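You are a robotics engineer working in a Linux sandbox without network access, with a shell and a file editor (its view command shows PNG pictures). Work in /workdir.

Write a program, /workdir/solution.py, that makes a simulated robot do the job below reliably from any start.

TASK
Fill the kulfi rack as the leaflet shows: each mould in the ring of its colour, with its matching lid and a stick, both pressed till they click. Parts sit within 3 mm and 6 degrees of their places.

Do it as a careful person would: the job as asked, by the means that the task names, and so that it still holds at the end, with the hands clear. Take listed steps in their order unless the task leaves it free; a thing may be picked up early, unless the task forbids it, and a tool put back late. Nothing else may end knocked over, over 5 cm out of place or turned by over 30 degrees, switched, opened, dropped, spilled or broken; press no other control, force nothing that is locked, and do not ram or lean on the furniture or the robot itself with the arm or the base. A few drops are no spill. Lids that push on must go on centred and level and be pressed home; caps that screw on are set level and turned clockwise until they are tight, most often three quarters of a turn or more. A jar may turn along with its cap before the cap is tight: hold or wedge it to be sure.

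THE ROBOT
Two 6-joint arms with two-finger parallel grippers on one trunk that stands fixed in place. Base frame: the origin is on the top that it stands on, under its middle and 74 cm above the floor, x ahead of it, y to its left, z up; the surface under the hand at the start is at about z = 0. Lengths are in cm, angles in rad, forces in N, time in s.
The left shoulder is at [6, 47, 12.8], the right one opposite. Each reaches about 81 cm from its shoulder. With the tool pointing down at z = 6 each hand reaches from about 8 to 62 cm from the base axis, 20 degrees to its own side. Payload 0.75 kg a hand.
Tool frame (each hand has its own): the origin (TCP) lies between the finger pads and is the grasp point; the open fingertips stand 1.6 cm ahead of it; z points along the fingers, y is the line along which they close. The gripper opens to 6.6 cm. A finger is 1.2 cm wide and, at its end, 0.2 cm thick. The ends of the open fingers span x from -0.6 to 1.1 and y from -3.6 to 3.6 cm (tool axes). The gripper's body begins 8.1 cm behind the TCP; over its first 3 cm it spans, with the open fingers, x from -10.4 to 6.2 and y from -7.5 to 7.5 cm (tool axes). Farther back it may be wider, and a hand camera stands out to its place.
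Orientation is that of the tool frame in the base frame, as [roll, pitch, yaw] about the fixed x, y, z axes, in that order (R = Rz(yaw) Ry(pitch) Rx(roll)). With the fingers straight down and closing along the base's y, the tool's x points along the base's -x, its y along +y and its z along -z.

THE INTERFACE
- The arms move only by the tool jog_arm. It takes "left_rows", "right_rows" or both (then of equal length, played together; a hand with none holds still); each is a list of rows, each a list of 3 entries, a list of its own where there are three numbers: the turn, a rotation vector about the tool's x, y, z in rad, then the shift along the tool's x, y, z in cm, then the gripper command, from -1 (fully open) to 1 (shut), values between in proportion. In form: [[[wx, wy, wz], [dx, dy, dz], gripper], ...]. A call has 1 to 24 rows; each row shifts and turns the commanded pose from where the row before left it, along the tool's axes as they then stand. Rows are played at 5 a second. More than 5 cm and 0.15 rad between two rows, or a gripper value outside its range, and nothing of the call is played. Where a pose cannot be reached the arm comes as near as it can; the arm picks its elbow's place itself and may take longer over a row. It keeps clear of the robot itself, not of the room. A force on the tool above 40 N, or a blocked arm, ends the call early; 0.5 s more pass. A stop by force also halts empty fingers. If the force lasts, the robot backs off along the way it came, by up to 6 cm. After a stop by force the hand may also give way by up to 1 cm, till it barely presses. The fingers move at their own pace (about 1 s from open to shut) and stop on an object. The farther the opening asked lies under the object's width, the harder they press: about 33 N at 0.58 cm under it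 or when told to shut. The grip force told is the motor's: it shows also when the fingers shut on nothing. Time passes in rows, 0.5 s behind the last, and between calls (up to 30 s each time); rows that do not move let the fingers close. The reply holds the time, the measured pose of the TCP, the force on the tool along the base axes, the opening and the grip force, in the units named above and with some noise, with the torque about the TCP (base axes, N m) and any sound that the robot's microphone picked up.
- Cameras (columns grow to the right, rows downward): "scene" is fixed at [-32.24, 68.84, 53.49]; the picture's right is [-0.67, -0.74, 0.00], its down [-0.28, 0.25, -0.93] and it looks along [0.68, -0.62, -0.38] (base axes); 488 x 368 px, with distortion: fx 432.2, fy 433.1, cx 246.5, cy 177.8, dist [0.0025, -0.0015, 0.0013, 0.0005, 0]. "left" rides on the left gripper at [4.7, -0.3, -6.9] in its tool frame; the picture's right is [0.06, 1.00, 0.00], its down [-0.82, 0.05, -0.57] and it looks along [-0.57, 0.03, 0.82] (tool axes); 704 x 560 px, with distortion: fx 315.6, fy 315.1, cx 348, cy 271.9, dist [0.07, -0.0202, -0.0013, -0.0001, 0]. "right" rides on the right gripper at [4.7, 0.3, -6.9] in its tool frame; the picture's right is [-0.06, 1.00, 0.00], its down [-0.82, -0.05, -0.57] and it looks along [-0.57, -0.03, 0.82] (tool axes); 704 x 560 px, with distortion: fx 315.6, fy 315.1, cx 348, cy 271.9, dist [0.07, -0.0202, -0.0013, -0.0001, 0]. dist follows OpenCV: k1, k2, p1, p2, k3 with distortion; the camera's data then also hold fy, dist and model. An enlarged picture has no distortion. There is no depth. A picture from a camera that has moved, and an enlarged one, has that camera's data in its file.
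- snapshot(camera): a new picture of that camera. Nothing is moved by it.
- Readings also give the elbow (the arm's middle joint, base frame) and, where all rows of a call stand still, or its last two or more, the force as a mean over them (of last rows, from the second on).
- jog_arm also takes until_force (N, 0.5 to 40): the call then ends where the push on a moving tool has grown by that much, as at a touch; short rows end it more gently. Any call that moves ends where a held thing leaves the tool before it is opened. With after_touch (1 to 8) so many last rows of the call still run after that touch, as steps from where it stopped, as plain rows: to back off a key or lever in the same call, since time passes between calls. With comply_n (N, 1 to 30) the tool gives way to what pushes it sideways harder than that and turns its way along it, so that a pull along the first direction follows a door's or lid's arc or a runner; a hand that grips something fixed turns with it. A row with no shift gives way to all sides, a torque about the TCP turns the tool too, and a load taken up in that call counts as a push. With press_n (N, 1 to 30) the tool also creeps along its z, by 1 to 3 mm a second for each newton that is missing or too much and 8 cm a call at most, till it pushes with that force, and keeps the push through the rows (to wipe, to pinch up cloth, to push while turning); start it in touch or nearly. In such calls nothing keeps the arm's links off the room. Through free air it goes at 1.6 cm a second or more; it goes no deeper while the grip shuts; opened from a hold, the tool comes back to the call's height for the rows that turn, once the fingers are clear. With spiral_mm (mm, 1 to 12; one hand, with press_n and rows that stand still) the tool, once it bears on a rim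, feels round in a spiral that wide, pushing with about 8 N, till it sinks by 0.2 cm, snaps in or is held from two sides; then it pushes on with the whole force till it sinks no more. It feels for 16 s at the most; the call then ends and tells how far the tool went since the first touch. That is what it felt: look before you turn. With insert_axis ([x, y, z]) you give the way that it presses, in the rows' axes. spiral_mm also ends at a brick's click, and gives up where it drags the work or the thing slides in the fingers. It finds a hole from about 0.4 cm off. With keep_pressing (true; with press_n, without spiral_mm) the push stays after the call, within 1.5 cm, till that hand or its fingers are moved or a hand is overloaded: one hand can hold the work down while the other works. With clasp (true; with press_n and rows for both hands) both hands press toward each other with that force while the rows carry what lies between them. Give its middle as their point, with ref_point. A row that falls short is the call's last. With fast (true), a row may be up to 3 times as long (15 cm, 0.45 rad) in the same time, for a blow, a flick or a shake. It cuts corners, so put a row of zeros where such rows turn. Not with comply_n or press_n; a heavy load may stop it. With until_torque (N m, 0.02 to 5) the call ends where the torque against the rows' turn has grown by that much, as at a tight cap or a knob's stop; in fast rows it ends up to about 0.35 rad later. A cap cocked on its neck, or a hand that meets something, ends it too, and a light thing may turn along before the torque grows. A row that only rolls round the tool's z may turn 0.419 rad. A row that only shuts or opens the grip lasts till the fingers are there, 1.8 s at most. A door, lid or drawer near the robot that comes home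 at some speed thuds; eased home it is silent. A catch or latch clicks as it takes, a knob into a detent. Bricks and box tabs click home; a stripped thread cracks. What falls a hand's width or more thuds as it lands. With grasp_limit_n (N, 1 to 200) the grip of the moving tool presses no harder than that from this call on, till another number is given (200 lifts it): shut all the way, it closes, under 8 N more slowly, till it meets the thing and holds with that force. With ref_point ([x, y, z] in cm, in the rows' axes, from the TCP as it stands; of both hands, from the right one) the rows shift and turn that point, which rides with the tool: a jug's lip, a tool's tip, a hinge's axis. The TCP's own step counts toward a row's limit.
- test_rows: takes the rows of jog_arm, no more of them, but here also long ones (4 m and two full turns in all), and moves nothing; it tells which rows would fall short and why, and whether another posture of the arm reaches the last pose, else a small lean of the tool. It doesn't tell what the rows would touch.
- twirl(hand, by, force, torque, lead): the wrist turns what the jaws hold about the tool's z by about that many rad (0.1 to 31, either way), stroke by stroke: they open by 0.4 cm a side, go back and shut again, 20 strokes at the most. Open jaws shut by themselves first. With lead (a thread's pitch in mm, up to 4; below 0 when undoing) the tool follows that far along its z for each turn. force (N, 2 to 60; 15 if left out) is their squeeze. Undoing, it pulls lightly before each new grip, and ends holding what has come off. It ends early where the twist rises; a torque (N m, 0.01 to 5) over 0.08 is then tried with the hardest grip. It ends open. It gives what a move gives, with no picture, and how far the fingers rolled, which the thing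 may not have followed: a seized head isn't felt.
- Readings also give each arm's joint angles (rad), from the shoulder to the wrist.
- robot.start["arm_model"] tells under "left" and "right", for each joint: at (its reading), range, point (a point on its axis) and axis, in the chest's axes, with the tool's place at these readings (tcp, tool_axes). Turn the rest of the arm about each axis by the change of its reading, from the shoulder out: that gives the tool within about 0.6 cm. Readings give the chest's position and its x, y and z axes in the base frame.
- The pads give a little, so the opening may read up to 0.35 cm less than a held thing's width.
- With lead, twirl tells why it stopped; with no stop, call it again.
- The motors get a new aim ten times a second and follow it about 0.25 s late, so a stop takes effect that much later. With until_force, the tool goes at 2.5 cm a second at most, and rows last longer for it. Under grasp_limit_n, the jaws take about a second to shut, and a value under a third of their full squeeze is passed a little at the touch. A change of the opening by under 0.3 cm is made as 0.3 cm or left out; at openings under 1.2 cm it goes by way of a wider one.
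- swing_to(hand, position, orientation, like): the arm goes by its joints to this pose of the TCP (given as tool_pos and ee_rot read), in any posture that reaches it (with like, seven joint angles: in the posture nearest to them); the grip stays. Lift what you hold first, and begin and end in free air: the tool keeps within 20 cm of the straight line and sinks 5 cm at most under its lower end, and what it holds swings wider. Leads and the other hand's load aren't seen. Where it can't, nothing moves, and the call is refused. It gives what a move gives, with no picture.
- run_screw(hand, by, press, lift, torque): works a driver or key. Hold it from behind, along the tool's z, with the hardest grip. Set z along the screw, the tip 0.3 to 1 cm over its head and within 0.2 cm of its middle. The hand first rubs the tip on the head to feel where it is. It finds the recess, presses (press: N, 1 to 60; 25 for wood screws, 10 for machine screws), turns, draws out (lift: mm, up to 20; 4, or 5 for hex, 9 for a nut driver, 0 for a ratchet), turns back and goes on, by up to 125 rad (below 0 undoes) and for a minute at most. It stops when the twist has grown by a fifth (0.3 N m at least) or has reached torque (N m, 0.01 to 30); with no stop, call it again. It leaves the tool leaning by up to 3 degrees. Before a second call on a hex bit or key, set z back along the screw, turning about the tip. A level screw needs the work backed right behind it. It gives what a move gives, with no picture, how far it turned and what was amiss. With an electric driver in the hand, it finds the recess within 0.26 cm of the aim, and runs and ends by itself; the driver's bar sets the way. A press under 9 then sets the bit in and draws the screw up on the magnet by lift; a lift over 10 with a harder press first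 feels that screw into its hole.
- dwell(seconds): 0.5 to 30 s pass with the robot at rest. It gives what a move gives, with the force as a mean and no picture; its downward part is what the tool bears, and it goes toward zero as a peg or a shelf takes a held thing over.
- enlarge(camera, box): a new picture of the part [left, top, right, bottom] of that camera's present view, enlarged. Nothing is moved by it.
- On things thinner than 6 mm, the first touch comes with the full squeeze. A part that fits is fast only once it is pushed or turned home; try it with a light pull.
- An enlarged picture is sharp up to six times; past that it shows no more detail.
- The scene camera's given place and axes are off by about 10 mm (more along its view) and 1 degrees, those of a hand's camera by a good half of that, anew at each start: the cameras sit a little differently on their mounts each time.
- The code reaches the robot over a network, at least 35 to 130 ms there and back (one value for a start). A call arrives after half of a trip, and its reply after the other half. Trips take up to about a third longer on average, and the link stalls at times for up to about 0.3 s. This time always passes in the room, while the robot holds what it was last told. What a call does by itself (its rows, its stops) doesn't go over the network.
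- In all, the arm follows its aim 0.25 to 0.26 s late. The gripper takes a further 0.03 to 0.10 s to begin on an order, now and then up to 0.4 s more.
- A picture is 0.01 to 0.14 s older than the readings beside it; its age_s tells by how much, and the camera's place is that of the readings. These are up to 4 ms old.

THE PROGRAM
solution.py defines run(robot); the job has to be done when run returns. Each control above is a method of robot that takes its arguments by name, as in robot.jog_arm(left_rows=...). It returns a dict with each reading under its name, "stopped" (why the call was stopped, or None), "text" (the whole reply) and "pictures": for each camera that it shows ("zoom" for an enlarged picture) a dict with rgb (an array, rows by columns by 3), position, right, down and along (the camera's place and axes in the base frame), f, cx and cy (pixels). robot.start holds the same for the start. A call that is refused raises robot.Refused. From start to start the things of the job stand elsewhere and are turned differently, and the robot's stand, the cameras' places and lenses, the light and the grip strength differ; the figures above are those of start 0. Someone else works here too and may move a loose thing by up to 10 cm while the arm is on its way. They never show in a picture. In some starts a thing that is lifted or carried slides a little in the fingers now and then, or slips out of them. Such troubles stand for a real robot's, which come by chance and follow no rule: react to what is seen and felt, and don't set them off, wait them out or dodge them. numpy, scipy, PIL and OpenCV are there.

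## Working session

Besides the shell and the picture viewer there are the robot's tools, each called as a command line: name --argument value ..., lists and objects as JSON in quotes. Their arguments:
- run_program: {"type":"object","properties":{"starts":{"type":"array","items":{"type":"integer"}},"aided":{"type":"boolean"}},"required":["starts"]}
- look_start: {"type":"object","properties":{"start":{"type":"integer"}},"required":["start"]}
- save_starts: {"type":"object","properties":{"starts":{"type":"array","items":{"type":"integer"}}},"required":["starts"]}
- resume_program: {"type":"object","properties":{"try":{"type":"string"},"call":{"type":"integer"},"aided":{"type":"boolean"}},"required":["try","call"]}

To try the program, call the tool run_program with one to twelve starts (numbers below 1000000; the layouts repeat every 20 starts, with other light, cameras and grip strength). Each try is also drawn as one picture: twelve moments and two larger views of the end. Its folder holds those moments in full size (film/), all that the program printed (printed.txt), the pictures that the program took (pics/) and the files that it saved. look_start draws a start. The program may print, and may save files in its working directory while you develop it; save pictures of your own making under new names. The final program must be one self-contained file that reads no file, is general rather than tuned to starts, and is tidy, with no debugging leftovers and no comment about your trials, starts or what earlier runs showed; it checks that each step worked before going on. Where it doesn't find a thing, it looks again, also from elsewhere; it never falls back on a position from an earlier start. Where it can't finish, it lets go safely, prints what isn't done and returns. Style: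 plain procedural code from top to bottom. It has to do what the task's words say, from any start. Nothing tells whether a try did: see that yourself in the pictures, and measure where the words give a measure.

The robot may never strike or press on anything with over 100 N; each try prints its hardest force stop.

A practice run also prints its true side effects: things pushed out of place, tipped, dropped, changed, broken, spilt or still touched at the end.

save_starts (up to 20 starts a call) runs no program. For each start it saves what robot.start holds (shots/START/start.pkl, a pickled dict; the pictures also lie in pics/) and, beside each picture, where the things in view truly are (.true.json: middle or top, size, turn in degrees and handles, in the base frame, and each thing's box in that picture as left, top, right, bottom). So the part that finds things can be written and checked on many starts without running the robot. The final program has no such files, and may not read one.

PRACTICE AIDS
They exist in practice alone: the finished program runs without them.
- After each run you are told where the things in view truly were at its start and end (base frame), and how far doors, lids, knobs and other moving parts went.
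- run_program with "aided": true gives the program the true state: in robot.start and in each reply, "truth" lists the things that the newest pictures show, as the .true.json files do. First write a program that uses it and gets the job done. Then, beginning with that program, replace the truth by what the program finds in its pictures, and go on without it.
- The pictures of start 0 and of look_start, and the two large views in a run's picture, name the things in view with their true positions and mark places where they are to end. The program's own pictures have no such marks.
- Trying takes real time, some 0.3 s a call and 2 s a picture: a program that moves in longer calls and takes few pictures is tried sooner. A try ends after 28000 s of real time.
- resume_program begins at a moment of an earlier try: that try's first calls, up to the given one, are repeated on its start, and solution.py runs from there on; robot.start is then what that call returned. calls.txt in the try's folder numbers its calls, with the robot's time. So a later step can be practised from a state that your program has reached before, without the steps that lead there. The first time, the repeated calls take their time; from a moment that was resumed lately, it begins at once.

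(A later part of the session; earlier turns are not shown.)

View /workdir/tmp/a.png

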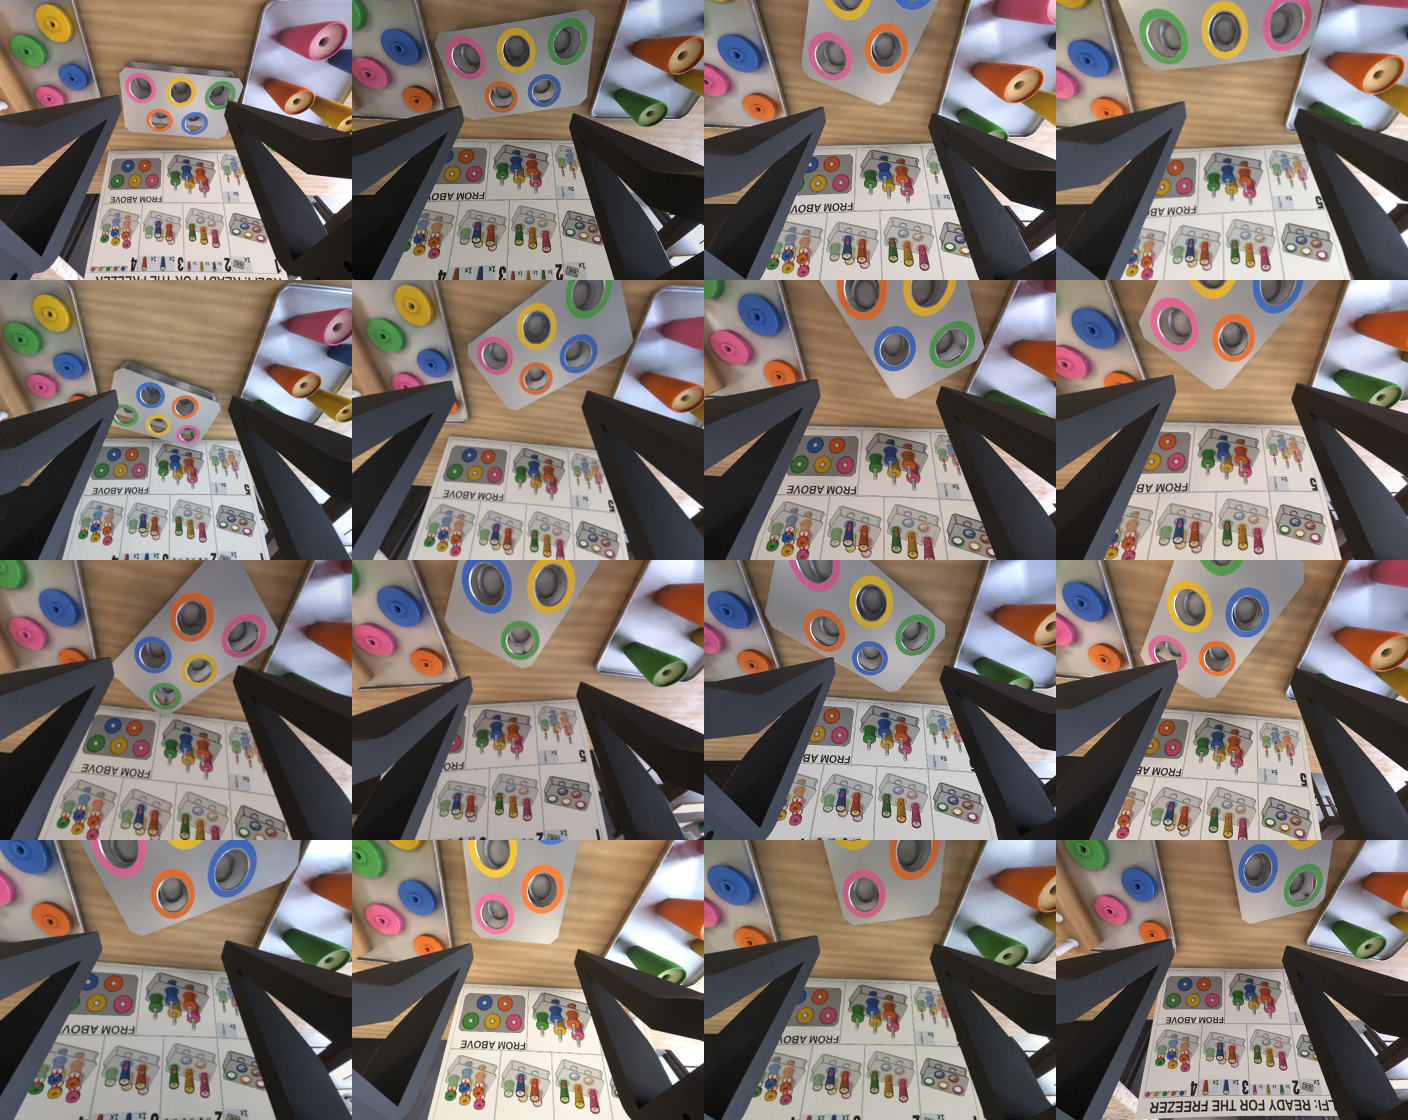

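```bash
cd /workdir; cat > solution.py <<'E'
import numpy as np, time, pickle
from scipy.spatial.transform import Rotation as Ro
def pose(r,h): return np.array(r[h+'_tool_pos']), Ro.from_euler('xyz',r[h+'_ee_rot']).as_matrix()
def run(robot):
    r=robot.start
    def jog(h,rows,**k):
        t=time.time()
        r=robot.jog_arm(**{h+'_rows':rows},**k)
        print(np.round(np.sum([x[1] for x in rows],0),2),len(rows),'->',r['t'],r[h+'_tool_pos'],r[h+'_ee_rot'],r[h+'_force'],r[h+'_gripper_width'],r['stopped'],list(r['pictures']),round(time.time()-t,1))
        return r
    Z=[0,0,0]
    r=jog('left',[[Z,Z,-1]]); print(r['text']); print(r.keys())
    for i in range(2): jog('left',[[Z,Z,-1]])
    for ax in range(3):
        for sg in (1,-1):
            for i in range(5):
                d=[0,0,0]; d[ax]=0.1*sg
                jog('left',[[Z,d,-1]])
    for ax in range(3):
        for sg in (1,-1):
            d=[0,0,0]; d[ax]=1.0*sg
            jog('left',[[Z,d,-1]]*4)
            jog('left',[[Z,Z,-1]]*3)
    r=robot.dwell(seconds=2); print(r['text'])
    r=robot.test_rows(right_rows=[[Z,[-20,30,0],-1]]); print(r)
    r=robot.snapshot(camera='left'); print(r['text'], r.keys())
E
```

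```text
(no output)
```

run_program --starts '[1]'

```text
start 1: the program ran to its end; ended at 43 s after 48 calls; force stops 0; side effects: none; picture: runs/004_start1/film.png
truly, at the start (base frame, cm): kulfi rack middle [38.3, 6.9, 2.8], turned -17.0 degrees; pink kulfi mould middle [25.3, 30.7, 5.3], turned -91.0 degrees; yellow kulfi mould middle [38.6, 40.9, 5.3], turned -91.0 degrees; green kulfi mould middle [42.3, 30.3, 5.3], turned -91.0 degrees; orange kulfi mould middle [33.8, 30.5, 5.3], turned -91.0 degrees; blue kulfi mould middle [29.6, 41.1, 5.3], turned -91.0 degrees; pink mould lid middle [38.8, -16.2, 1.2], turned -94.0 degrees; kulfi stick middle [24.3, -22.2, 4.9], turned -94.0 degrees; yellow mould lid middle [25.9, -9.0, 1.2], turned -94.0 degrees; kulfi stick middle [29.1, -22.5, 4.9], turned -94.0 degrees; green mould lid middle [29.8, -15.6, 1.2], turned -94.0 degrees; kulfi stick middle [33.9, -22.8, 4.9], turned -94.0 degrees; orange mould lid middle [43.5, -10.0, 1.2], turned -94.0 degrees; kulfi stick middle [38.6, -23.1, 4.9], turned -94.0 degrees; blue mould lid middle [34.7, -9.5, 1.2], turned -94.0 degrees; kulfi stick middle [43.4, -23.4, 4.9], turned -94.0 degrees
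truly, at the end (base frame, cm): kulfi rack middle [38.3, 6.9, 2.8], turned -17.0 degrees; pink kulfi mould middle [25.3, 30.7, 5.3], turned -91.0 degrees; yellow kulfi mould middle [38.6, 40.9, 5.3], turned -91.0 degrees; green kulfi mould middle [42.3, 30.3, 5.3], turned -91.0 degrees; orange kulfi mould middle [33.8, 30.5, 5.3], turned -91.0 degrees; blue kulfi mould middle [29.6, 41.1, 5.3], turned -91.0 degrees; pink mould lid middle [38.8, -16.2, 1.2], turned -94.0 degrees; kulfi stick middle [24.3, -22.2, 4.9], turned -94.0 degrees; yellow mould lid middle [25.9, -9.0, 1.2], turned -94.0 degrees; kulfi stick middle [29.1, -22.5, 4.9], turned -94.0 degrees; green mould lid middle [29.8, -15.6, 1.2], turned -94.0 degrees; kulfi stick middle [33.9, -22.8, 4.9], turned -94.0 degrees; orange mould lid middle [43.5, -10.0, 1.2], turned -94.0 degrees; kulfi stick middle [38.6, -23.1, 4.9], turned -94.0 degrees; blue mould lid middle [34.7, -9.5, 1.2], turned -94.0 degrees; kulfi stick middle [43.4, -23.4, 4.9], turned -94.0 degrees
, 8.25, 22.3] [3.124, -0.012, 3.136] [-2.9, 5.1, -4.0] 6.6 None [] 0.7
[ 0.   0.  -0.1] 1 -> 25.0 [34.3, 8.27, 22.46] [3.124, -0.012, 3.136] [-4.3, 6.6, -4.3] 6.6 None [] 0.7
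[4. 0. 0.] 4 -> 26.4 [30.49, 8.02, 22.12] [3.114, -0.016, 3.133] [6.4, -11.2, 4.5] 6.6 None [] 1.2
[0 0 0] 3 -> 27.6 [30.49, 8.03, 22.1] [3.114, -0.016, 3.133] [7.9, -10.7, 4.8] 6.6 None [] 1.2
[-4.  0.  0.] 4 -> 28.9 [34.1, 8.25, 22.72] [3.131, -0.007, 3.136] [-6.9, 9.1, -5.6] 6.6 None [] 1.3
[0 0 0] 3 -> 30.1 [34.11, 8.24, 22.72] [3.131, -0.005, 3.136] [-8.0, 8.9, -4.9] 6.6 None [] 1.0
[0. 4. 0.] 4 -> 31.4 [34.26, 11.91, 22.2] [3.117, -0.017, 3.137] [7.5, -9.7, 4.3] 6.6 None [] 1.2
[0 0 0] 3 -> 32.6 [34.25, 11.92, 22.15] [3.117, -0.019, 3.136] [7.7, -10.2, 3.5] 6.6 None [] 1.3
[ 0. -4.  0.] 4 -> 33.9 [34.27, 8.31, 22.76] [3.131, -0.007, 3.134] [-6.9, 9.7, -4.6] 6.6 None [] 1.2
[0 0 0] 3 -> 35.1 [34.28, 8.3, 22.76] [3.131, -0.007, 3.134] [-6.9, 8.8, -5.3] 6.6 None [] 1.0
[0. 0. 4.] 4 -> 36.4 [34.36, 8.13, 18.16] [3.117, -0.018, 3.136] [7.4, -9.7, 2.7] 6.6 None [] 1.2
[0 0 0] 3 -> 37.6 [34.36, 8.14, 18.14] [3.116, -0.017, 3.136] [7.9, -9.4, 3.5] 6.6 None [] 1.2
[ 0.  0. -4.] 4 -> 38.9 [34.17, 8.27, 22.76] [3.129, -0.007, 3.136] [-6.5, 7.6, -4.7] 6.6 None [] 1.1
[0 0 0] 3 -> 40.1 [34.19, 8.27, 22.89] [3.131, -0.007, 3.136] [-6.9, 10.0, -5.4] 6.6 None [] 1.0
t: 42.6
left_tool_pos: [34.19, 8.27, 22.89]
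left_ee_rot: [3.131, -0.007, 3.136]
left_force: [-7.6, 9.2, -5.6]
left_mean force: [-6.6, 9.39, -5.61]
left_torque: [-0.17, -0.19, -0.02]
left_gripper_width: 6.6
left_finger_force: 0.1
left_joint angles: [0.942, 0.463, 0.0, 0.911, 0.0, 1.78, 0.935]
left_elbow: [17.01, 31.8, 37.0]
right_tool_pos: [31.85, -14.93, 22.79]
right_ee_rot: [-3.129, -0.01, -3.138]
right_force: [1.1, 2.1, 1.9]
right_mean force: [1.19, 1.45, 1.35]
right_torque: [0.0, 0.07, 0.02]
right_gripper_width: 6.6
right_finger_force: 0.0
right_joint angles: [0.892, 0.192, 0.0, 1.325, 0.002, 1.641, 0.887]
right_elbow: [13.31, -37.98, 41.09]
chest position: [0.0, 0.01, 12.82]
chest axes: [[1.0, 0.0, 0.0], [0.0, 1.0, 0.0], [0.0, 0.0, 1.0]]
{'stopped': None, 'text': 'right hand would fall short: row 1 (row 1: the arm is stretched; short by 24.8 cm and 0.0 rad; no clear posture reaches the last pose from here)', 'right hand would fall short': 'row 1 (row 1: the arm is stretched; short by 24.8 cm and 0.0 rad; no clear posture reaches the last pose from here)', 'pictures': {}}
taken dict_keys(['stopped', 'text', 'taken', 'pictures'])
```

```bash
cd /workdir; cat runs/$(ls runs | tail -1)/printed.txt
```

```text
[0 0 0] 1 -> 0.8 [34.26, 8.19, 22.7] [3.126, -0.011, 3.136] [-3.5, 5.5, -3.6] 6.6 None [] 0.7
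t: 0.8
left_tool_pos: [34.26, 8.19, 22.7]
left_ee_rot: [3.126, -0.011, 3.136]
left_force: [-3.5, 5.5, -3.6]
left_mean force: [-3.02, 4.22, -2.72]
left_torque: [-0.18, -0.09, -0.04]
left_gripper_width: 6.6
left_finger_force: 0.0
left_joint angles: [0.942, 0.471, 0.0, 0.902, 0.0, 1.785, 0.935]
left_elbow: [17.11, 31.69, 36.8]
right_tool_pos: [31.85, -14.93, 22.79]
right_ee_rot: [-3.129, -0.01, -3.138]
right_force: [0.6, 1.3, 0.9]
right_mean force: [1.0, 0.91, 0.66]
right_torque: [-0.03, 0.07, 0.03]
right_gripper_width: 6.6
right_finger_force: 0.0
right_joint angles: [0.892, 0.192, 0.0, 1.325, 0.002, 1.642, 0.887]
right_elbow: [13.31, -37.98, 41.09]
left joints allow a turn about the tool's z of: [3.84, -2.094]
chest position: [0.0, 0.01, 12.82]
chest axes: [[1.0, 0.0, 0.0], [0.0, 1.0, 0.0], [0.0, 0.0, 1.0]]
dict_keys(['stopped', 'text', 't', 'left_tool_pos', 'left_ee_rot', 'left_force', 'left_mean force', 'left_torque', 'left_gripper_width', 'left_finger_force', 'left_joint angles', 'left_elbow', 'right_tool_pos', 'right_ee_rot', 'right_force', 'right_mean force', 'right_torque', 'right_gripper_width', 'right_finger_force', 'right_joint angles', 'right_elbow', "left joints allow a turn about the tool's z of", 'chest position', 'chest axes', 'pictures'])
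[0 0 0] 1 -> 1.5 [34.26, 8.19, 22.7] [3.126, -0.011, 3.136] [-3.6, 6.2, -3.4] 6.6 None [] 0.6
[0 0 0] 1 -> 2.3 [34.26, 8.19, 22.7] [3.126, -0.011, 3.136] [-4.5, 4.8, -3.8] 6.6 None [] 0.6
[0.1 0.  0. ] 1 -> 3.0 [34.24, 8.18, 22.7] [3.126, -0.011, 3.136] [-1.9, 2.8, -2.3] 6.6 None [] 0.6
[0.1 0.  0. ] 1 -> 3.8 [34.17, 8.14, 22.68] [3.126, -0.01, 3.135] [2.7, -4.7, 3.0] 6.6 None [] 0.7
[0.1 0.  0. ] 1 -> 4.6 [34.04, 8.19, 22.42] [3.121, -0.014, 3.135] [4.8, -7.3, 4.6] 6.6 None [] 0.8
[0.1 0.  0. ] 1 -> 5.4 [34.03, 8.17, 22.13] [3.117, -0.016, 3.135] [6.8, -10.8, 5.2] 6.6 None [] 0.7
[0.1 0.  0. ] 1 -> 6.1 [33.95, 8.1, 22.02] [3.117, -0.016, 3.135] [8.1, -10.4, 4.2] 6.6 None [] 0.9
[-0.1  0.   0. ] 1 -> 6.9 [33.94, 8.1, 22.0] [3.117, -0.018, 3.135] [4.8, -5.3, 1.4] 6.6 None [] 0.6
[-0.1  0.   0. ] 1 -> 7.6 [33.94, 8.1, 22.0] [3.117, -0.018, 3.135] [-1.3, 2.1, -3.6] 6.6 None [] 0.6
[-0.1  0.   0. ] 1 -> 8.4 [33.95, 8.06, 22.18] [3.119, -0.014, 3.135] [-3.0, 4.0, -4.6] 6.6 None [] 0.7
[-0.1  0.   0. ] 1 -> 9.2 [34.01, 8.01, 22.46] [3.124, -0.01, 3.135] [-4.1, 6.1, -5.1] 6.6 None [] 0.6
[-0.1  0.   0. ] 1 -> 9.9 [34.05, 8.06, 22.46] [3.124, -0.012, 3.135] [-4.0, 3.5, -4.0] 6.6 None [] 0.7
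[0.  0.1 0. ] 1 -> 10.7 [34.15, 8.15, 22.44] [3.124, -0.012, 3.136] [0.7, -0.2, -0.8] 6.6 None [] 0.7
[0.  0.1 0. ] 1 -> 11.4 [34.24, 8.25, 22.4] [3.122, -0.012, 3.137] [6.1, -8.7, 4.8] 6.6 None [] 0.7
[0.  0.1 0. ] 1 -> 12.2 [34.2, 8.26, 22.29] [3.119, -0.016, 3.136] [6.5, -10.3, 3.9] 6.6 None [] 0.5
[0.  0.1 0. ] 1 -> 12.9 [34.24, 8.35, 22.0] [3.115, -0.017, 3.136] [8.4, -11.7, 4.4] 6.6 None [] 0.6
[0.  0.1 0. ] 1 -> 13.7 [34.31, 8.4, 22.02] [3.115, -0.017, 3.136] [4.4, -7.1, 1.3] 6.6 None [] 0.6
[ 0.  -0.1  0. ] 1 -> 14.4 [34.32, 8.41, 22.02] [3.115, -0.017, 3.136] [3.6, -6.2, 1.8] 6.6 None [] 0.6
[ 0.  -0.1  0. ] 1 -> 15.2 [34.32, 8.41, 22.02] [3.115, -0.017, 3.136] [-0.6, 0.4, -2.2] 6.6 None [] 0.6
[ 0.  -0.1  0. ] 1 -> 15.9 [34.32, 8.41, 22.02] [3.115, -0.017, 3.136] [-1.0, 1.7, -4.0] 6.6 None [] 0.5
[ 0.  -0.1  0. ] 1 -> 16.7 [34.36, 8.31, 22.34] [3.122, -0.014, 3.136] [-4.5, 5.0, -4.3] 6.6 None [] 0.9
[ 0.  -0.1  0. ] 1 -> 17.4 [34.32, 8.27, 22.39] [3.122, -0.012, 3.136] [-3.6, 6.0, -4.8] 6.6 None [] 0.7
[0.  0.  0.1] 1 -> 18.2 [34.35, 8.24, 22.52] [3.126, -0.011, 3.136] [-4.3, 7.8, -5.8] 6.6 None [] 0.6
[0.  0.  0.1] 1 -> 18.9 [34.36, 8.2, 22.43] [3.126, -0.009, 3.136] [4.7, -5.5, 4.4] 6.6 None [] 0.7
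[0.  0.  0.1] 1 -> 19.7 [34.36, 8.2, 22.42] [3.126, -0.009, 3.136] [4.8, -6.0, 3.9] 6.6 None [] 0.7
[0.  0.  0.1] 1 -> 20.5 [34.38, 8.17, 22.38] [3.127, -0.009, 3.136] [3.4, -5.0, 3.9] 6.6 None [] 0.6
[0.  0.  0.1] 1 -> 21.3 [34.42, 8.16, 22.23] [3.127, -0.009, 3.136] [3.7, -4.5, 4.4] 6.6 None [] 0.7
[ 0.   0.  -0.1] 1 -> 22.0 [34.42, 8.16, 22.23] [3.127, -0.009, 3.136] [-2.3, 3.3, -2.3] 6.6 None [] 0.9
[ 0.   0.  -0.1] 1 -> 22.8 [34.39, 8.19, 22.23] [3.126, -0.011, 3.136] [-2.2, 3.1, -3.2] 6.6 None [] 0.7
[ 0.   0.  -0.1] 1 -> 23.5 [34.34, 8.25, 22.3] [3.124, -0.011, 3.136] [-4.6, 6.4, -5.4] 6.6 None [] 0.7
[ 0.   0.  -0.1] 1 -> 24.3 [34.33, 8.25, 22.3] [3.124, -0.012, 3.136] [-2.9, 5.1, -4.0] 6.6 None [] 0.7
[ 0.   0.  -0.1] 1 -> 25.0 [34.3, 8.27, 22.46] [3.124, -0.012, 3.136] [-4.3, 6.6, -4.3] 6.6 None [] 0.7
[4. 0. 0.] 4 -> 26.4 [30.49, 8.02, 22.12] [3.114, -0.016, 3.133] [6.4, -11.2, 4.5] 6.6 None [] 1.2
[0 0 0] 3 -> 27.6 [30.49, 8.03, 22.1] [3.114, -0.016, 3.133] [7.9, -10.7, 4.8] 6.6 None [] 1.2
[-4.  0.  0.] 4 -> 28.9 [34.1, 8.25, 22.72] [3.131, -0.007, 3.136] [-6.9, 9.1, -5.6] 6.6 None [] 1.3
[0 0 0] 3 -> 30.1 [34.11, 8.24, 22.72] [3.131, -0.005, 3.136] [-8.0, 8.9, -4.9] 6.6 None [] 1.0
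[0. 4. 0.] 4 -> 31.4 [34.26, 11.91, 22.2] [3.117, -0.017, 3.137] [7.5, -9.7, 4.3] 6.6 None [] 1.2
[0 0 0] 3 -> 32.6 [34.25, 11.92, 22.15] [3.117, -0.019, 3.136] [7.7, -10.2, 3.5] 6.6 None [] 1.3
[ 0. -4.  0.] 4 -> 33.9 [34.27, 8.31, 22.76] [3.131, -0.007, 3.134] [-6.9, 9.7, -4.6] 6.6 None [] 1.2
[0 0 0] 3 -> 35.1 [34.28, 8.3, 22.76] [3.131, -0.007, 3.134] [-6.9, 8.8, -5.3] 6.6 None [] 1.0
[0. 0. 4.] 4 -> 36.4 [34.36, 8.13, 18.16] [3.117, -0.018, 3.136] [7.4, -9.7, 2.7] 6.6 None [] 1.2
[0 0 0] 3 -> 37.6 [34.36, 8.14, 18.14] [3.116, -0.017, 3.136] [7.9, -9.4, 3.5] 6.6 None [] 1.2
[ 0.  0. -4.] 4 -> 38.9 [34.17, 8.27, 22.76] [3.129, -0.007, 3.136] [-6.5, 7.6, -4.7] 6.6 None [] 1.1
[0 0 0] 3 -> 40.1 [34.19, 8.27, 22.89] [3.131, -0.007, 3.136] [-6.9, 10.0, -5.4] 6.6 None [] 1.0
t: 42.6
left_tool_pos: [34.19, 8.27, 22.89]
left_ee_rot: [3.131, -0.007, 3.136]
left_force: [-7.6, 9.2, -5.6]
left_mean force: [-6.6, 9.39, -5.61]
left_torque: [-0.17, -0.19, -0.02]
left_gripper_width: 6.6
left_finger_force: 0.1
left_joint angles: [0.942, 0.463, 0.0, 0.911, 0.0, 1.78, 0.935]
left_elbow: [17.01, 31.8, 37.0]
right_tool_pos: [31.85, -14.93, 22.79]
right_ee_rot: [-3.129, -0.01, -3.138]
right_force: [1.1, 2.1, 1.9]
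right_mean force: [1.19, 1.45, 1.35]
right_torque: [0.0, 0.07, 0.02]
right_gripper_width: 6.6
right_finger_force: 0.0
right_joint angles: [0.892, 0.192, 0.0, 1.325, 0.002, 1.641, 0.887]
right_elbow: [13.31, -37.98, 41.09]
chest position: [0.0, 0.01, 12.82]
chest axes: [[1.0, 0.0, 0.0], [0.0, 1.0, 0.0], [0.0, 0.0, 1.0]]
{'stopped': None, 'text': 'right hand would fall short: row 1 (row 1: the arm is stretched; short by 24.8 cm and 0.0 rad; no clear posture reaches the last pose from here)', 'right hand would fall short': 'row 1 (row 1: the arm is stretched; short by 24.8 cm and 0.0 rad; no clear posture reaches the last pose from here)', 'pictures': {}}
taken dict_keys(['stopped', 'text', 'taken', 'pictures'])
```

```bash
cd /workdir; cat > solution.py <<'E'
import numpy as np, time, pickle
from scipy.spatial.transform import Rotation as Ro
def pose(r,h): return np.array(r[h+'_tool_pos']), Ro.from_euler('xyz',r[h+'_ee_rot']).as_matrix()
DOWN=np.diag([-1.,1,-1])
def att(az,tilt,roll=0):
    return Ro.from_euler('z',az).as_matrix()@Ro.from_euler('y',-tilt).as_matrix()@DOWN@Ro.from_euler('z',roll).as_matrix()
def run(robot):
    r=robot.start
    cmd={h:pose(r,h) for h in ('left','right')}
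    log=[]
    def go(h,p,R,g=-1,snap=True,tag=''):
        p=np.array(p,float); p0,R0=cmd[h]
        w=Ro.from_matrix(R0.T@R).as_rotvec()
        n=int(max(1,np.ceil(np.linalg.norm(p-p0)/3),np.ceil(np.linalg.norm(w)/0.13)))
        rows=[];Rc=R0
        for i in range(n):
            rows.append([list(w/n),list(Rc.T@(p-p0)/n),g]); Rc=Rc@Ro.from_rotvec(w/n).as_matrix()
        for i in range(0,n,24): r=robot.jog_arm(**{h+'_rows':rows[i:i+24]})
        cmd[h]=(p,R)
        pm,Rm=pose(r,h)
        print(h,p.round(1),(pm-p).round(2),Ro.from_matrix(Rm@R.T).as_rotvec().round(3),r[h+'_joint angles'],r['stopped'],[k for k in r if 'short' in k or 'note' in k])
        e=dict(h=h,p=p,R=R,r=r,tag=tag)
        if snap: e['pic']=robot.snapshot(camera=h)['pictures'][h]
        log.append(e)
    D=np.radians
    go('right',[25,-25,25],att(0,0),tag='lids')
    for g in (-1,-0.5,0,0.5,1,-1):
        go('left',[22,5,22],att(0,0),g,snap=False); robot.dwell(seconds=1)
        go('left',[22,5,22],att(0,0),g,tag='finger')
    log.append(dict(tag='zoom',pic=robot.enlarge(camera='left',box=[150,130,290,242])['pictures']['zoom']))
    for p,az,t in [([36,7,25],0,0),([36,7,18],0,0),([38,5,18],-50,0),([38,5,18],-50,15),([42,0,16],-50,20),([36,10,20],-90,0),([36,7,20],40,0),([40,7,18],0,15),([36,7,22],-20,-15),([36,7,25],0,0)]:
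        go('left',p,att(D(az),D(t)),tag='rack')
    for p,az,t in [([36,35,28],0,0),([34,35,22],0,0),([34,30.5,16],0,0),([34,35,22],-45,0),([28,33,18],0,30)]:
        go('left',p,att(D(az),D(t)),tag='moulds')
    go('left',[28,40,25],att(0,0),snap=False)
    for p,az,t in [([36,-15,20],0,0),([34,-12,12],0,0),([36,-15,15],50,0),([32,-22,16],50,30),([32,-22,16],0,30)]:
        go('right',p,att(D(az),D(t)),tag='lids')
    for p,az,t in [([32,-5,20],50,10),([32,0,18],55,25),([34,3,15],55,35),([36,5,15],55,45),([36,5,15],30,45),([36,7,18],60,50),([32,-5,20],50,10)]:
        go('right',p,att(D(az),D(t)),tag='rack')
        if t==45: 
            log.append(dict(tag='scene',pic=robot.snapshot(camera='scene')['pictures']['scene']))
    pickle.dump((robot.start,log),open('log.pkl','wb'))
E
```

```text
(no output)
```

run_program --starts '[1,12]'

```text
start 1: the program ran to its end; ended at 72 s after 84 calls; force stops 0; side effects: none; picture: runs/005_start1/film.png
truly, at the start (base frame, cm): kulfi rack middle [38.3, 6.9, 2.8], turned -17.0 degrees; pink kulfi mould middle [25.3, 30.7, 5.3], turned -91.0 degrees; yellow kulfi mould middle [38.6, 40.9, 5.3], turned -91.0 degrees; green kulfi mould middle [42.3, 30.3, 5.3], turned -91.0 degrees; orange kulfi mould middle [33.8, 30.5, 5.3], turned -91.0 degrees; blue kulfi mould middle [29.6, 41.1, 5.3], turned -91.0 degrees; pink mould lid middle [38.8, -16.2, 1.2], turned -94.0 degrees; kulfi stick middle [24.3, -22.2, 4.9], turned -94.0 degrees; yellow mould lid middle [25.9, -9.0, 1.2], turned -94.0 degrees; kulfi stick middle [29.1, -22.5, 4.9], turned -94.0 degrees; green mould lid middle [29.8, -15.6, 1.2], turned -94.0 degrees; kulfi stick middle [33.9, -22.8, 4.9], turned -94.0 degrees; orange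 mould lid middle [43.5, -10.0, 1.2], turned -94.0 degrees; kulfi stick middle [38.6, -23.1, 4.9], turned -94.0 degrees; blue mould lid middle [34.7, -9.5, 1.2], turned -94.0 degrees; kulfi stick middle [43.4, -23.4, 4.9], turned -94.0 degrees
truly, at the end (base frame, cm): kulfi rack middle [38.3, 6.9, 2.8], turned -17.0 degrees; pink kulfi mould middle [25.3, 30.7, 5.3], turned -91.0 degrees; yellow kulfi mould middle [38.6, 40.9, 5.3], turned -91.0 degrees; green kulfi mould middle [42.3, 30.3, 5.3], turned -91.0 degrees; orange kulfi mould middle [33.8, 30.5, 5.3], turned -91.0 degrees; blue kulfi mould middle [29.6, 41.1, 5.3], turned -91.0 degrees; pink mould lid middle [38.8, -16.2, 1.2], turned -94.0 degrees; kulfi stick middle [24.3, -22.2, 4.9], turned -94.0 degrees; yellow mould lid middle [25.9, -9.0, 1.2], turned -94.0 degrees; kulfi stick middle [29.1, -22.5, 4.9], turned -94.0 degrees; green mould lid middle [29.8, -15.6, 1.2], turned -94.0 degrees; kulfi stick middle [33.9, -22.8, 4.9], turned -94.0 degrees; orange mould lid middle [43.5, -10.0, 1.2], turned -94.0 degrees; kulfi stick middle [38.6, -23.1, 4.9], turned -94.0 degrees; blue mould lid middle [34.7, -9.5, 1.2], turned -94.0 degrees; kulfi stick middle [43.4, -23.4, 4.9], turned -94.0 degrees
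ft [40.  7. 18.] [ 0.01 -0.02 -0.77] [0.014 0.012 0.01 ] [0.946, 0.504, 0.0, 1.054, -0.213, 1.45, 0.965] None []
left [36.  7. 22.] [ 0.49  0.06 -0.32] [-0.015 -0.083  0.048] [0.883, 0.826, 0.0, 0.312, 0.106, 2.157, 0.635] None []
left [36.  7. 25.] [ 0.51 -0.08 -1.37] [-0.002 -0.059  0.04 ] [0.939, 0.553, 0.0, 0.733, -0.049, 1.819, 0.967] None []
left [36. 35. 28.] [-0.66 -0.07 -1.21] [-0.025 -0.073  0.046] [0.394, -0.183, 0.0, 1.642, -0.007, 1.606, 0.44] None []
left [34. 35. 22.] [-0.55 -0.16 -1.25] [-0.025 -0.066  0.045] [0.421, -0.236, 0.0, 1.897, -0.005, 1.412, 0.464] None []
left [34.  30.5 16. ] [-0.22 -0.33 -0.41] [-0.032 -0.08   0.044] [0.555, -0.134, 0.0, 1.97, -0.017, 1.223, 0.602] None []
left [34. 35. 22.] [-0.8  -0.03 -1.63] [-0.014 -0.058  0.05 ] [0.424, -0.237, 0.0, 1.909, -0.012, 1.41, -0.311] None []
left [28. 33. 18.] [-0.41 -0.55 -1.52] [-0.029 -0.072  0.048] [0.951, -0.56, 0.0, 2.414, -0.576, 0.998, 1.255] None []
left [28. 40. 25.] [-1.43 -0.38 -2.16] [-0.028 -0.076  0.044] [0.346, -0.52, 0.0, 2.059, -0.002, 1.522, 0.389] None []
right [ 36. -15.  20.] [-0.32 -0.1   0.27] [0.004 0.002 0.   ] [0.82, 0.264, 0.0, 1.307, 0.003, 1.571, 0.82] None []
right [ 34. -12.  12.] [0.19 0.04 0.8 ] [ 0.009 -0.002 -0.002] [0.892, 0.335, 0.0, 1.45, 0.005, 1.347, 0.892] None []
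right [ 36. -15.  15.] [-0.11  0.23 -1.07] [-0.016  0.02  -0.002] [0.822, 0.316, 0.0, 1.442, 0.003, 1.41, -0.051] None []
right [ 32. -22.  16.] [0.15 0.24 0.04] [-0.007  0.008  0.004] [0.726, -0.251, 0.0, 2.157, 0.113, 0.731, -0.218] None []
right [ 32. -22.  16.] [-0.1  -0.18 -0.03] [ 0.006 -0.    -0.002] [0.998, -0.159, 0.0, 2.072, -0.524, 0.99, 1.241] None []
right [32. -5. 20.] [ 0.07 -0.17  0.1 ] [ 0.002 -0.003 -0.007] [1.026, 0.347, 0.0, 1.196, -0.03, 1.424, 0.161] None []
right [32.  0. 18.] [ 0.2   0.04 -0.69] [-0.008  0.01  -0.004] [1.08, 0.351, 0.0, 1.333, -0.056, 1.038, 0.141] None []
right [34.  3. 15.] [0.02 0.15 0.58] [0.003 0.001 0.004] [1.084, 0.382, 0.0, 1.405, -0.098, 0.747, 0.173] None []
right [36.  5. 15.] [-0.14  0.21  0.52] [ 0.003 -0.004  0.005] [1.079, 0.403, 0.0, 1.454, -0.173, 0.504, 0.23] None []
right [36.  5. 15.] [-0.08 -0.19  0.02] [ 0.005  0.003 -0.003] [1.194, 0.478, 0.0, 1.347, -0.674, 0.773, 1.035] None []
right [36.  7. 18.] [-0.07 -0.01 -1.71] [-0.035  0.008 -0.003] [1.073, 0.431, 0.0, 1.405, -0.066, 0.468, 0.072] None []
right [32. -5. 20.] [-0.2   0.17 -0.67] [-0.009  0.003  0.003] [1.033, 0.363, 0.0, 1.197, -0.03, 1.419, 0.159] None []

start 12: the program ran to its end; ended at 73 s after 84 calls; force stops 0; side effects: none; picture: runs/005_start12/film.png
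truly, at the start (base frame, cm): kulfi rack middle [37.4, 10.8, 2.8], turned -42.0 degrees; pink kulfi mould middle [24.5, 31.0, 5.3], turned -90.0 degrees; yellow kulfi mould middle [37.5, 41.5, 5.3], turned -90.0 degrees; green kulfi mould middle [41.5, 31.0, 5.3], turned -90.0 degrees; orange kulfi mould middle [33.0, 31.0, 5.3], turned -90.0 degrees; blue kulfi mould middle [28.5, 41.5, 5.3], turned -90.0 degrees; pink mould lid middle [38.4, -16.2, 1.2], turned -90.0 degrees; kulfi stick middle [24.3, -23.1, 4.9], turned -90.0 degrees; yellow mould lid middle [25.1, -9.8, 1.2], turned -90.0 degrees; kulfi stick middle [29.1, -23.1, 4.9], turned -90.0 degrees; green mould lid middle [29.4, -16.2, 1.2], turned -90.0 degrees; kulfi stick middle [33.9, -23.1, 4.9], turned -90.0 degrees; orange mould lid middle [42.7, -9.9, 1.2], turned -90.0 degrees; kulfi stick middle [38.7, -23.1, 4.9], turned -90.0 degrees; blue mould lid middle [33.9, -9.8, 1.2], turned -90.0 degrees; kulfi stick middle [43.5, -23.2, 4.9], turned -90.0 degrees
truly, at the end (base frame, cm): kulfi rack middle [37.4, 10.8, 2.8], turned -42.0 degrees; pink kulfi mould middle [24.5, 31.0, 5.3], turned -90.0 degrees; yellow kulfi mould middle [37.5, 41.5, 5.3], turned -90.0 degrees; green kulfi mould middle [41.5, 31.0, 5.3], turned -90.0 degrees; orange kulfi mould middle [33.0, 31.0, 5.3], turned -90.0 degrees; blue kulfi mould middle [28.5, 41.5, 5.3], turned -90.0 degrees; pink mould lid middle [38.4, -16.2, 1.2], turned -90.0 degrees; kulfi stick middle [24.3, -23.1, 4.9], turned -90.0 degrees; yellow mould lid middle [25.1, -9.8, 1.2], turned -90.0 degrees; kulfi stick middle [29.1, -23.1, 4.9], turned -90.0 degrees; green mould lid middle [29.4, -16.2, 1.2], turned -90.0 degrees; kulfi stick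 middle [33.9, -23.1, 4.9], turned -90.0 degrees; orange mould lid middle [42.7, -9.9, 1.2], turned -90.0 degrees; kulfi stick middle [38.7, -23.1, 4.9], turned -90.0 degrees; blue mould lid middle [33.9, -9.8, 1.2], turned -90.0 degrees; steel lid tray middle [33.9, -16.6, 2.5], turned -90.0 degrees
.] [ 0.18 -0.12 -0.95] [0.017 0.012 0.011] [0.944, 0.517, 0.0, 1.04, -0.213, 1.456, 0.963] None []
left [36.  7. 22.] [ 0.76  0.09 -0.3 ] [-0.017 -0.085  0.055] [0.878, 0.841, 0.0, 0.279, 0.108, 2.169, 0.641] None []
left [36.  7. 25.] [ 0.44  0.11 -1.91] [ 0.016 -0.051  0.042] [0.939, 0.557, 0.0, 0.747, -0.051, 1.822, 0.967] None []
left [36. 35. 28.] [-0.97  0.22 -0.9 ] [-0.017 -0.068  0.047] [0.394, -0.19, 0.0, 1.641, -0.012, 1.623, 0.44] None []
left [34. 35. 22.] [-0.8   0.07 -1.12] [-0.016 -0.061  0.047] [0.421, -0.243, 0.0, 1.899, -0.012, 1.424, 0.468] None []
left [34.  30.5 16. ] [ 0.09 -0.03 -0.75] [-0.026 -0.076  0.046] [0.543, -0.124, 0.0, 1.97, -0.019, 1.218, 0.595] None []
left [34. 35. 22.] [-0.82 -0.1  -1.64] [-0.013 -0.059  0.05 ] [0.428, -0.237, 0.0, 1.909, -0.014, 1.41, -0.307] None []
left [28. 33. 18.] [-0.23 -0.5  -1.27] [-0.023 -0.069  0.045] [0.941, -0.557, 0.0, 2.403, -0.567, 1.004, 1.232] None []
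left [28. 40. 25.] [-1.29 -0.19 -1.71] [-0.021 -0.079  0.05 ] [0.342, -0.517, 0.0, 2.042, -0.009, 1.536, 0.389] None []
right [ 36. -15.  20.] [-0.29  0.03  0.16] [ 0.004 -0.    -0.002] [0.822, 0.267, 0.0, 1.306, 0.002, 1.567, 0.822] None []
right [ 34. -12.  12.] [ 0.07 -0.06  0.66] [ 0.009 -0.003  0.002] [0.894, 0.332, 0.0, 1.461, 0.002, 1.34, 0.89] None []
right [ 36. -15.  15.] [-0.14  0.06 -1.01] [-0.011  0.016 -0.   ] [0.82, 0.307, 0.0, 1.454, 0.003, 1.401, -0.056] None []
right [ 32. -22.  16.] [-0.12  0.03 -0.16] [-0.005  0.006 -0.001] [0.73, -0.262, 0.0, 2.176, 0.106, 0.719, -0.204] None []
right [ 32. -22.  16.] [-0.14 -0.14 -0.06] [ 0.009 -0.001  0.002] [1.0, -0.159, 0.0, 2.075, -0.525, 0.984, 1.243] None []
right [32. -5. 20.] [-0.05 -0.44 -0.07] [ 0.004 -0.001 -0.007] [1.023, 0.335, 0.0, 1.22, -0.026, 1.41, 0.159] None []
right [32.  0. 18.] [-0.03 -0.11 -0.38] [-0.009  0.008 -0.007] [1.084, 0.34, 0.0, 1.337, -0.059, 1.044, 0.148] None []
right [34.  3. 15.] [ 0.11 -0.03  0.51] [ 0.    -0.002 -0.002] [1.084, 0.38, 0.0, 1.414, -0.108, 0.744, 0.183] None []
right [36.  5. 15.] [-0.25  0.02  0.56] [-0.001  0.001  0.003] [1.079, 0.398, 0.0, 1.457, -0.164, 0.513, 0.225] None []
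right [36.  5. 15.] [-0.15 -0.16  0.04] [-0.     0.003  0.003] [1.194, 0.476, 0.0, 1.349, -0.674, 0.771, 1.028] None []
right [36.  7. 18.] [ 0.08  0.03 -1.34] [-0.025  0.006 -0.005] [1.072, 0.429, 0.0, 1.401, -0.056, 0.464, 0.063] None []
right [32. -5. 20.] [-0.24 -0.16 -0.26] [-0.009  0.006  0.005] [1.03, 0.351, 0.0, 1.203, -0.028, 1.428, 0.154] None []
```

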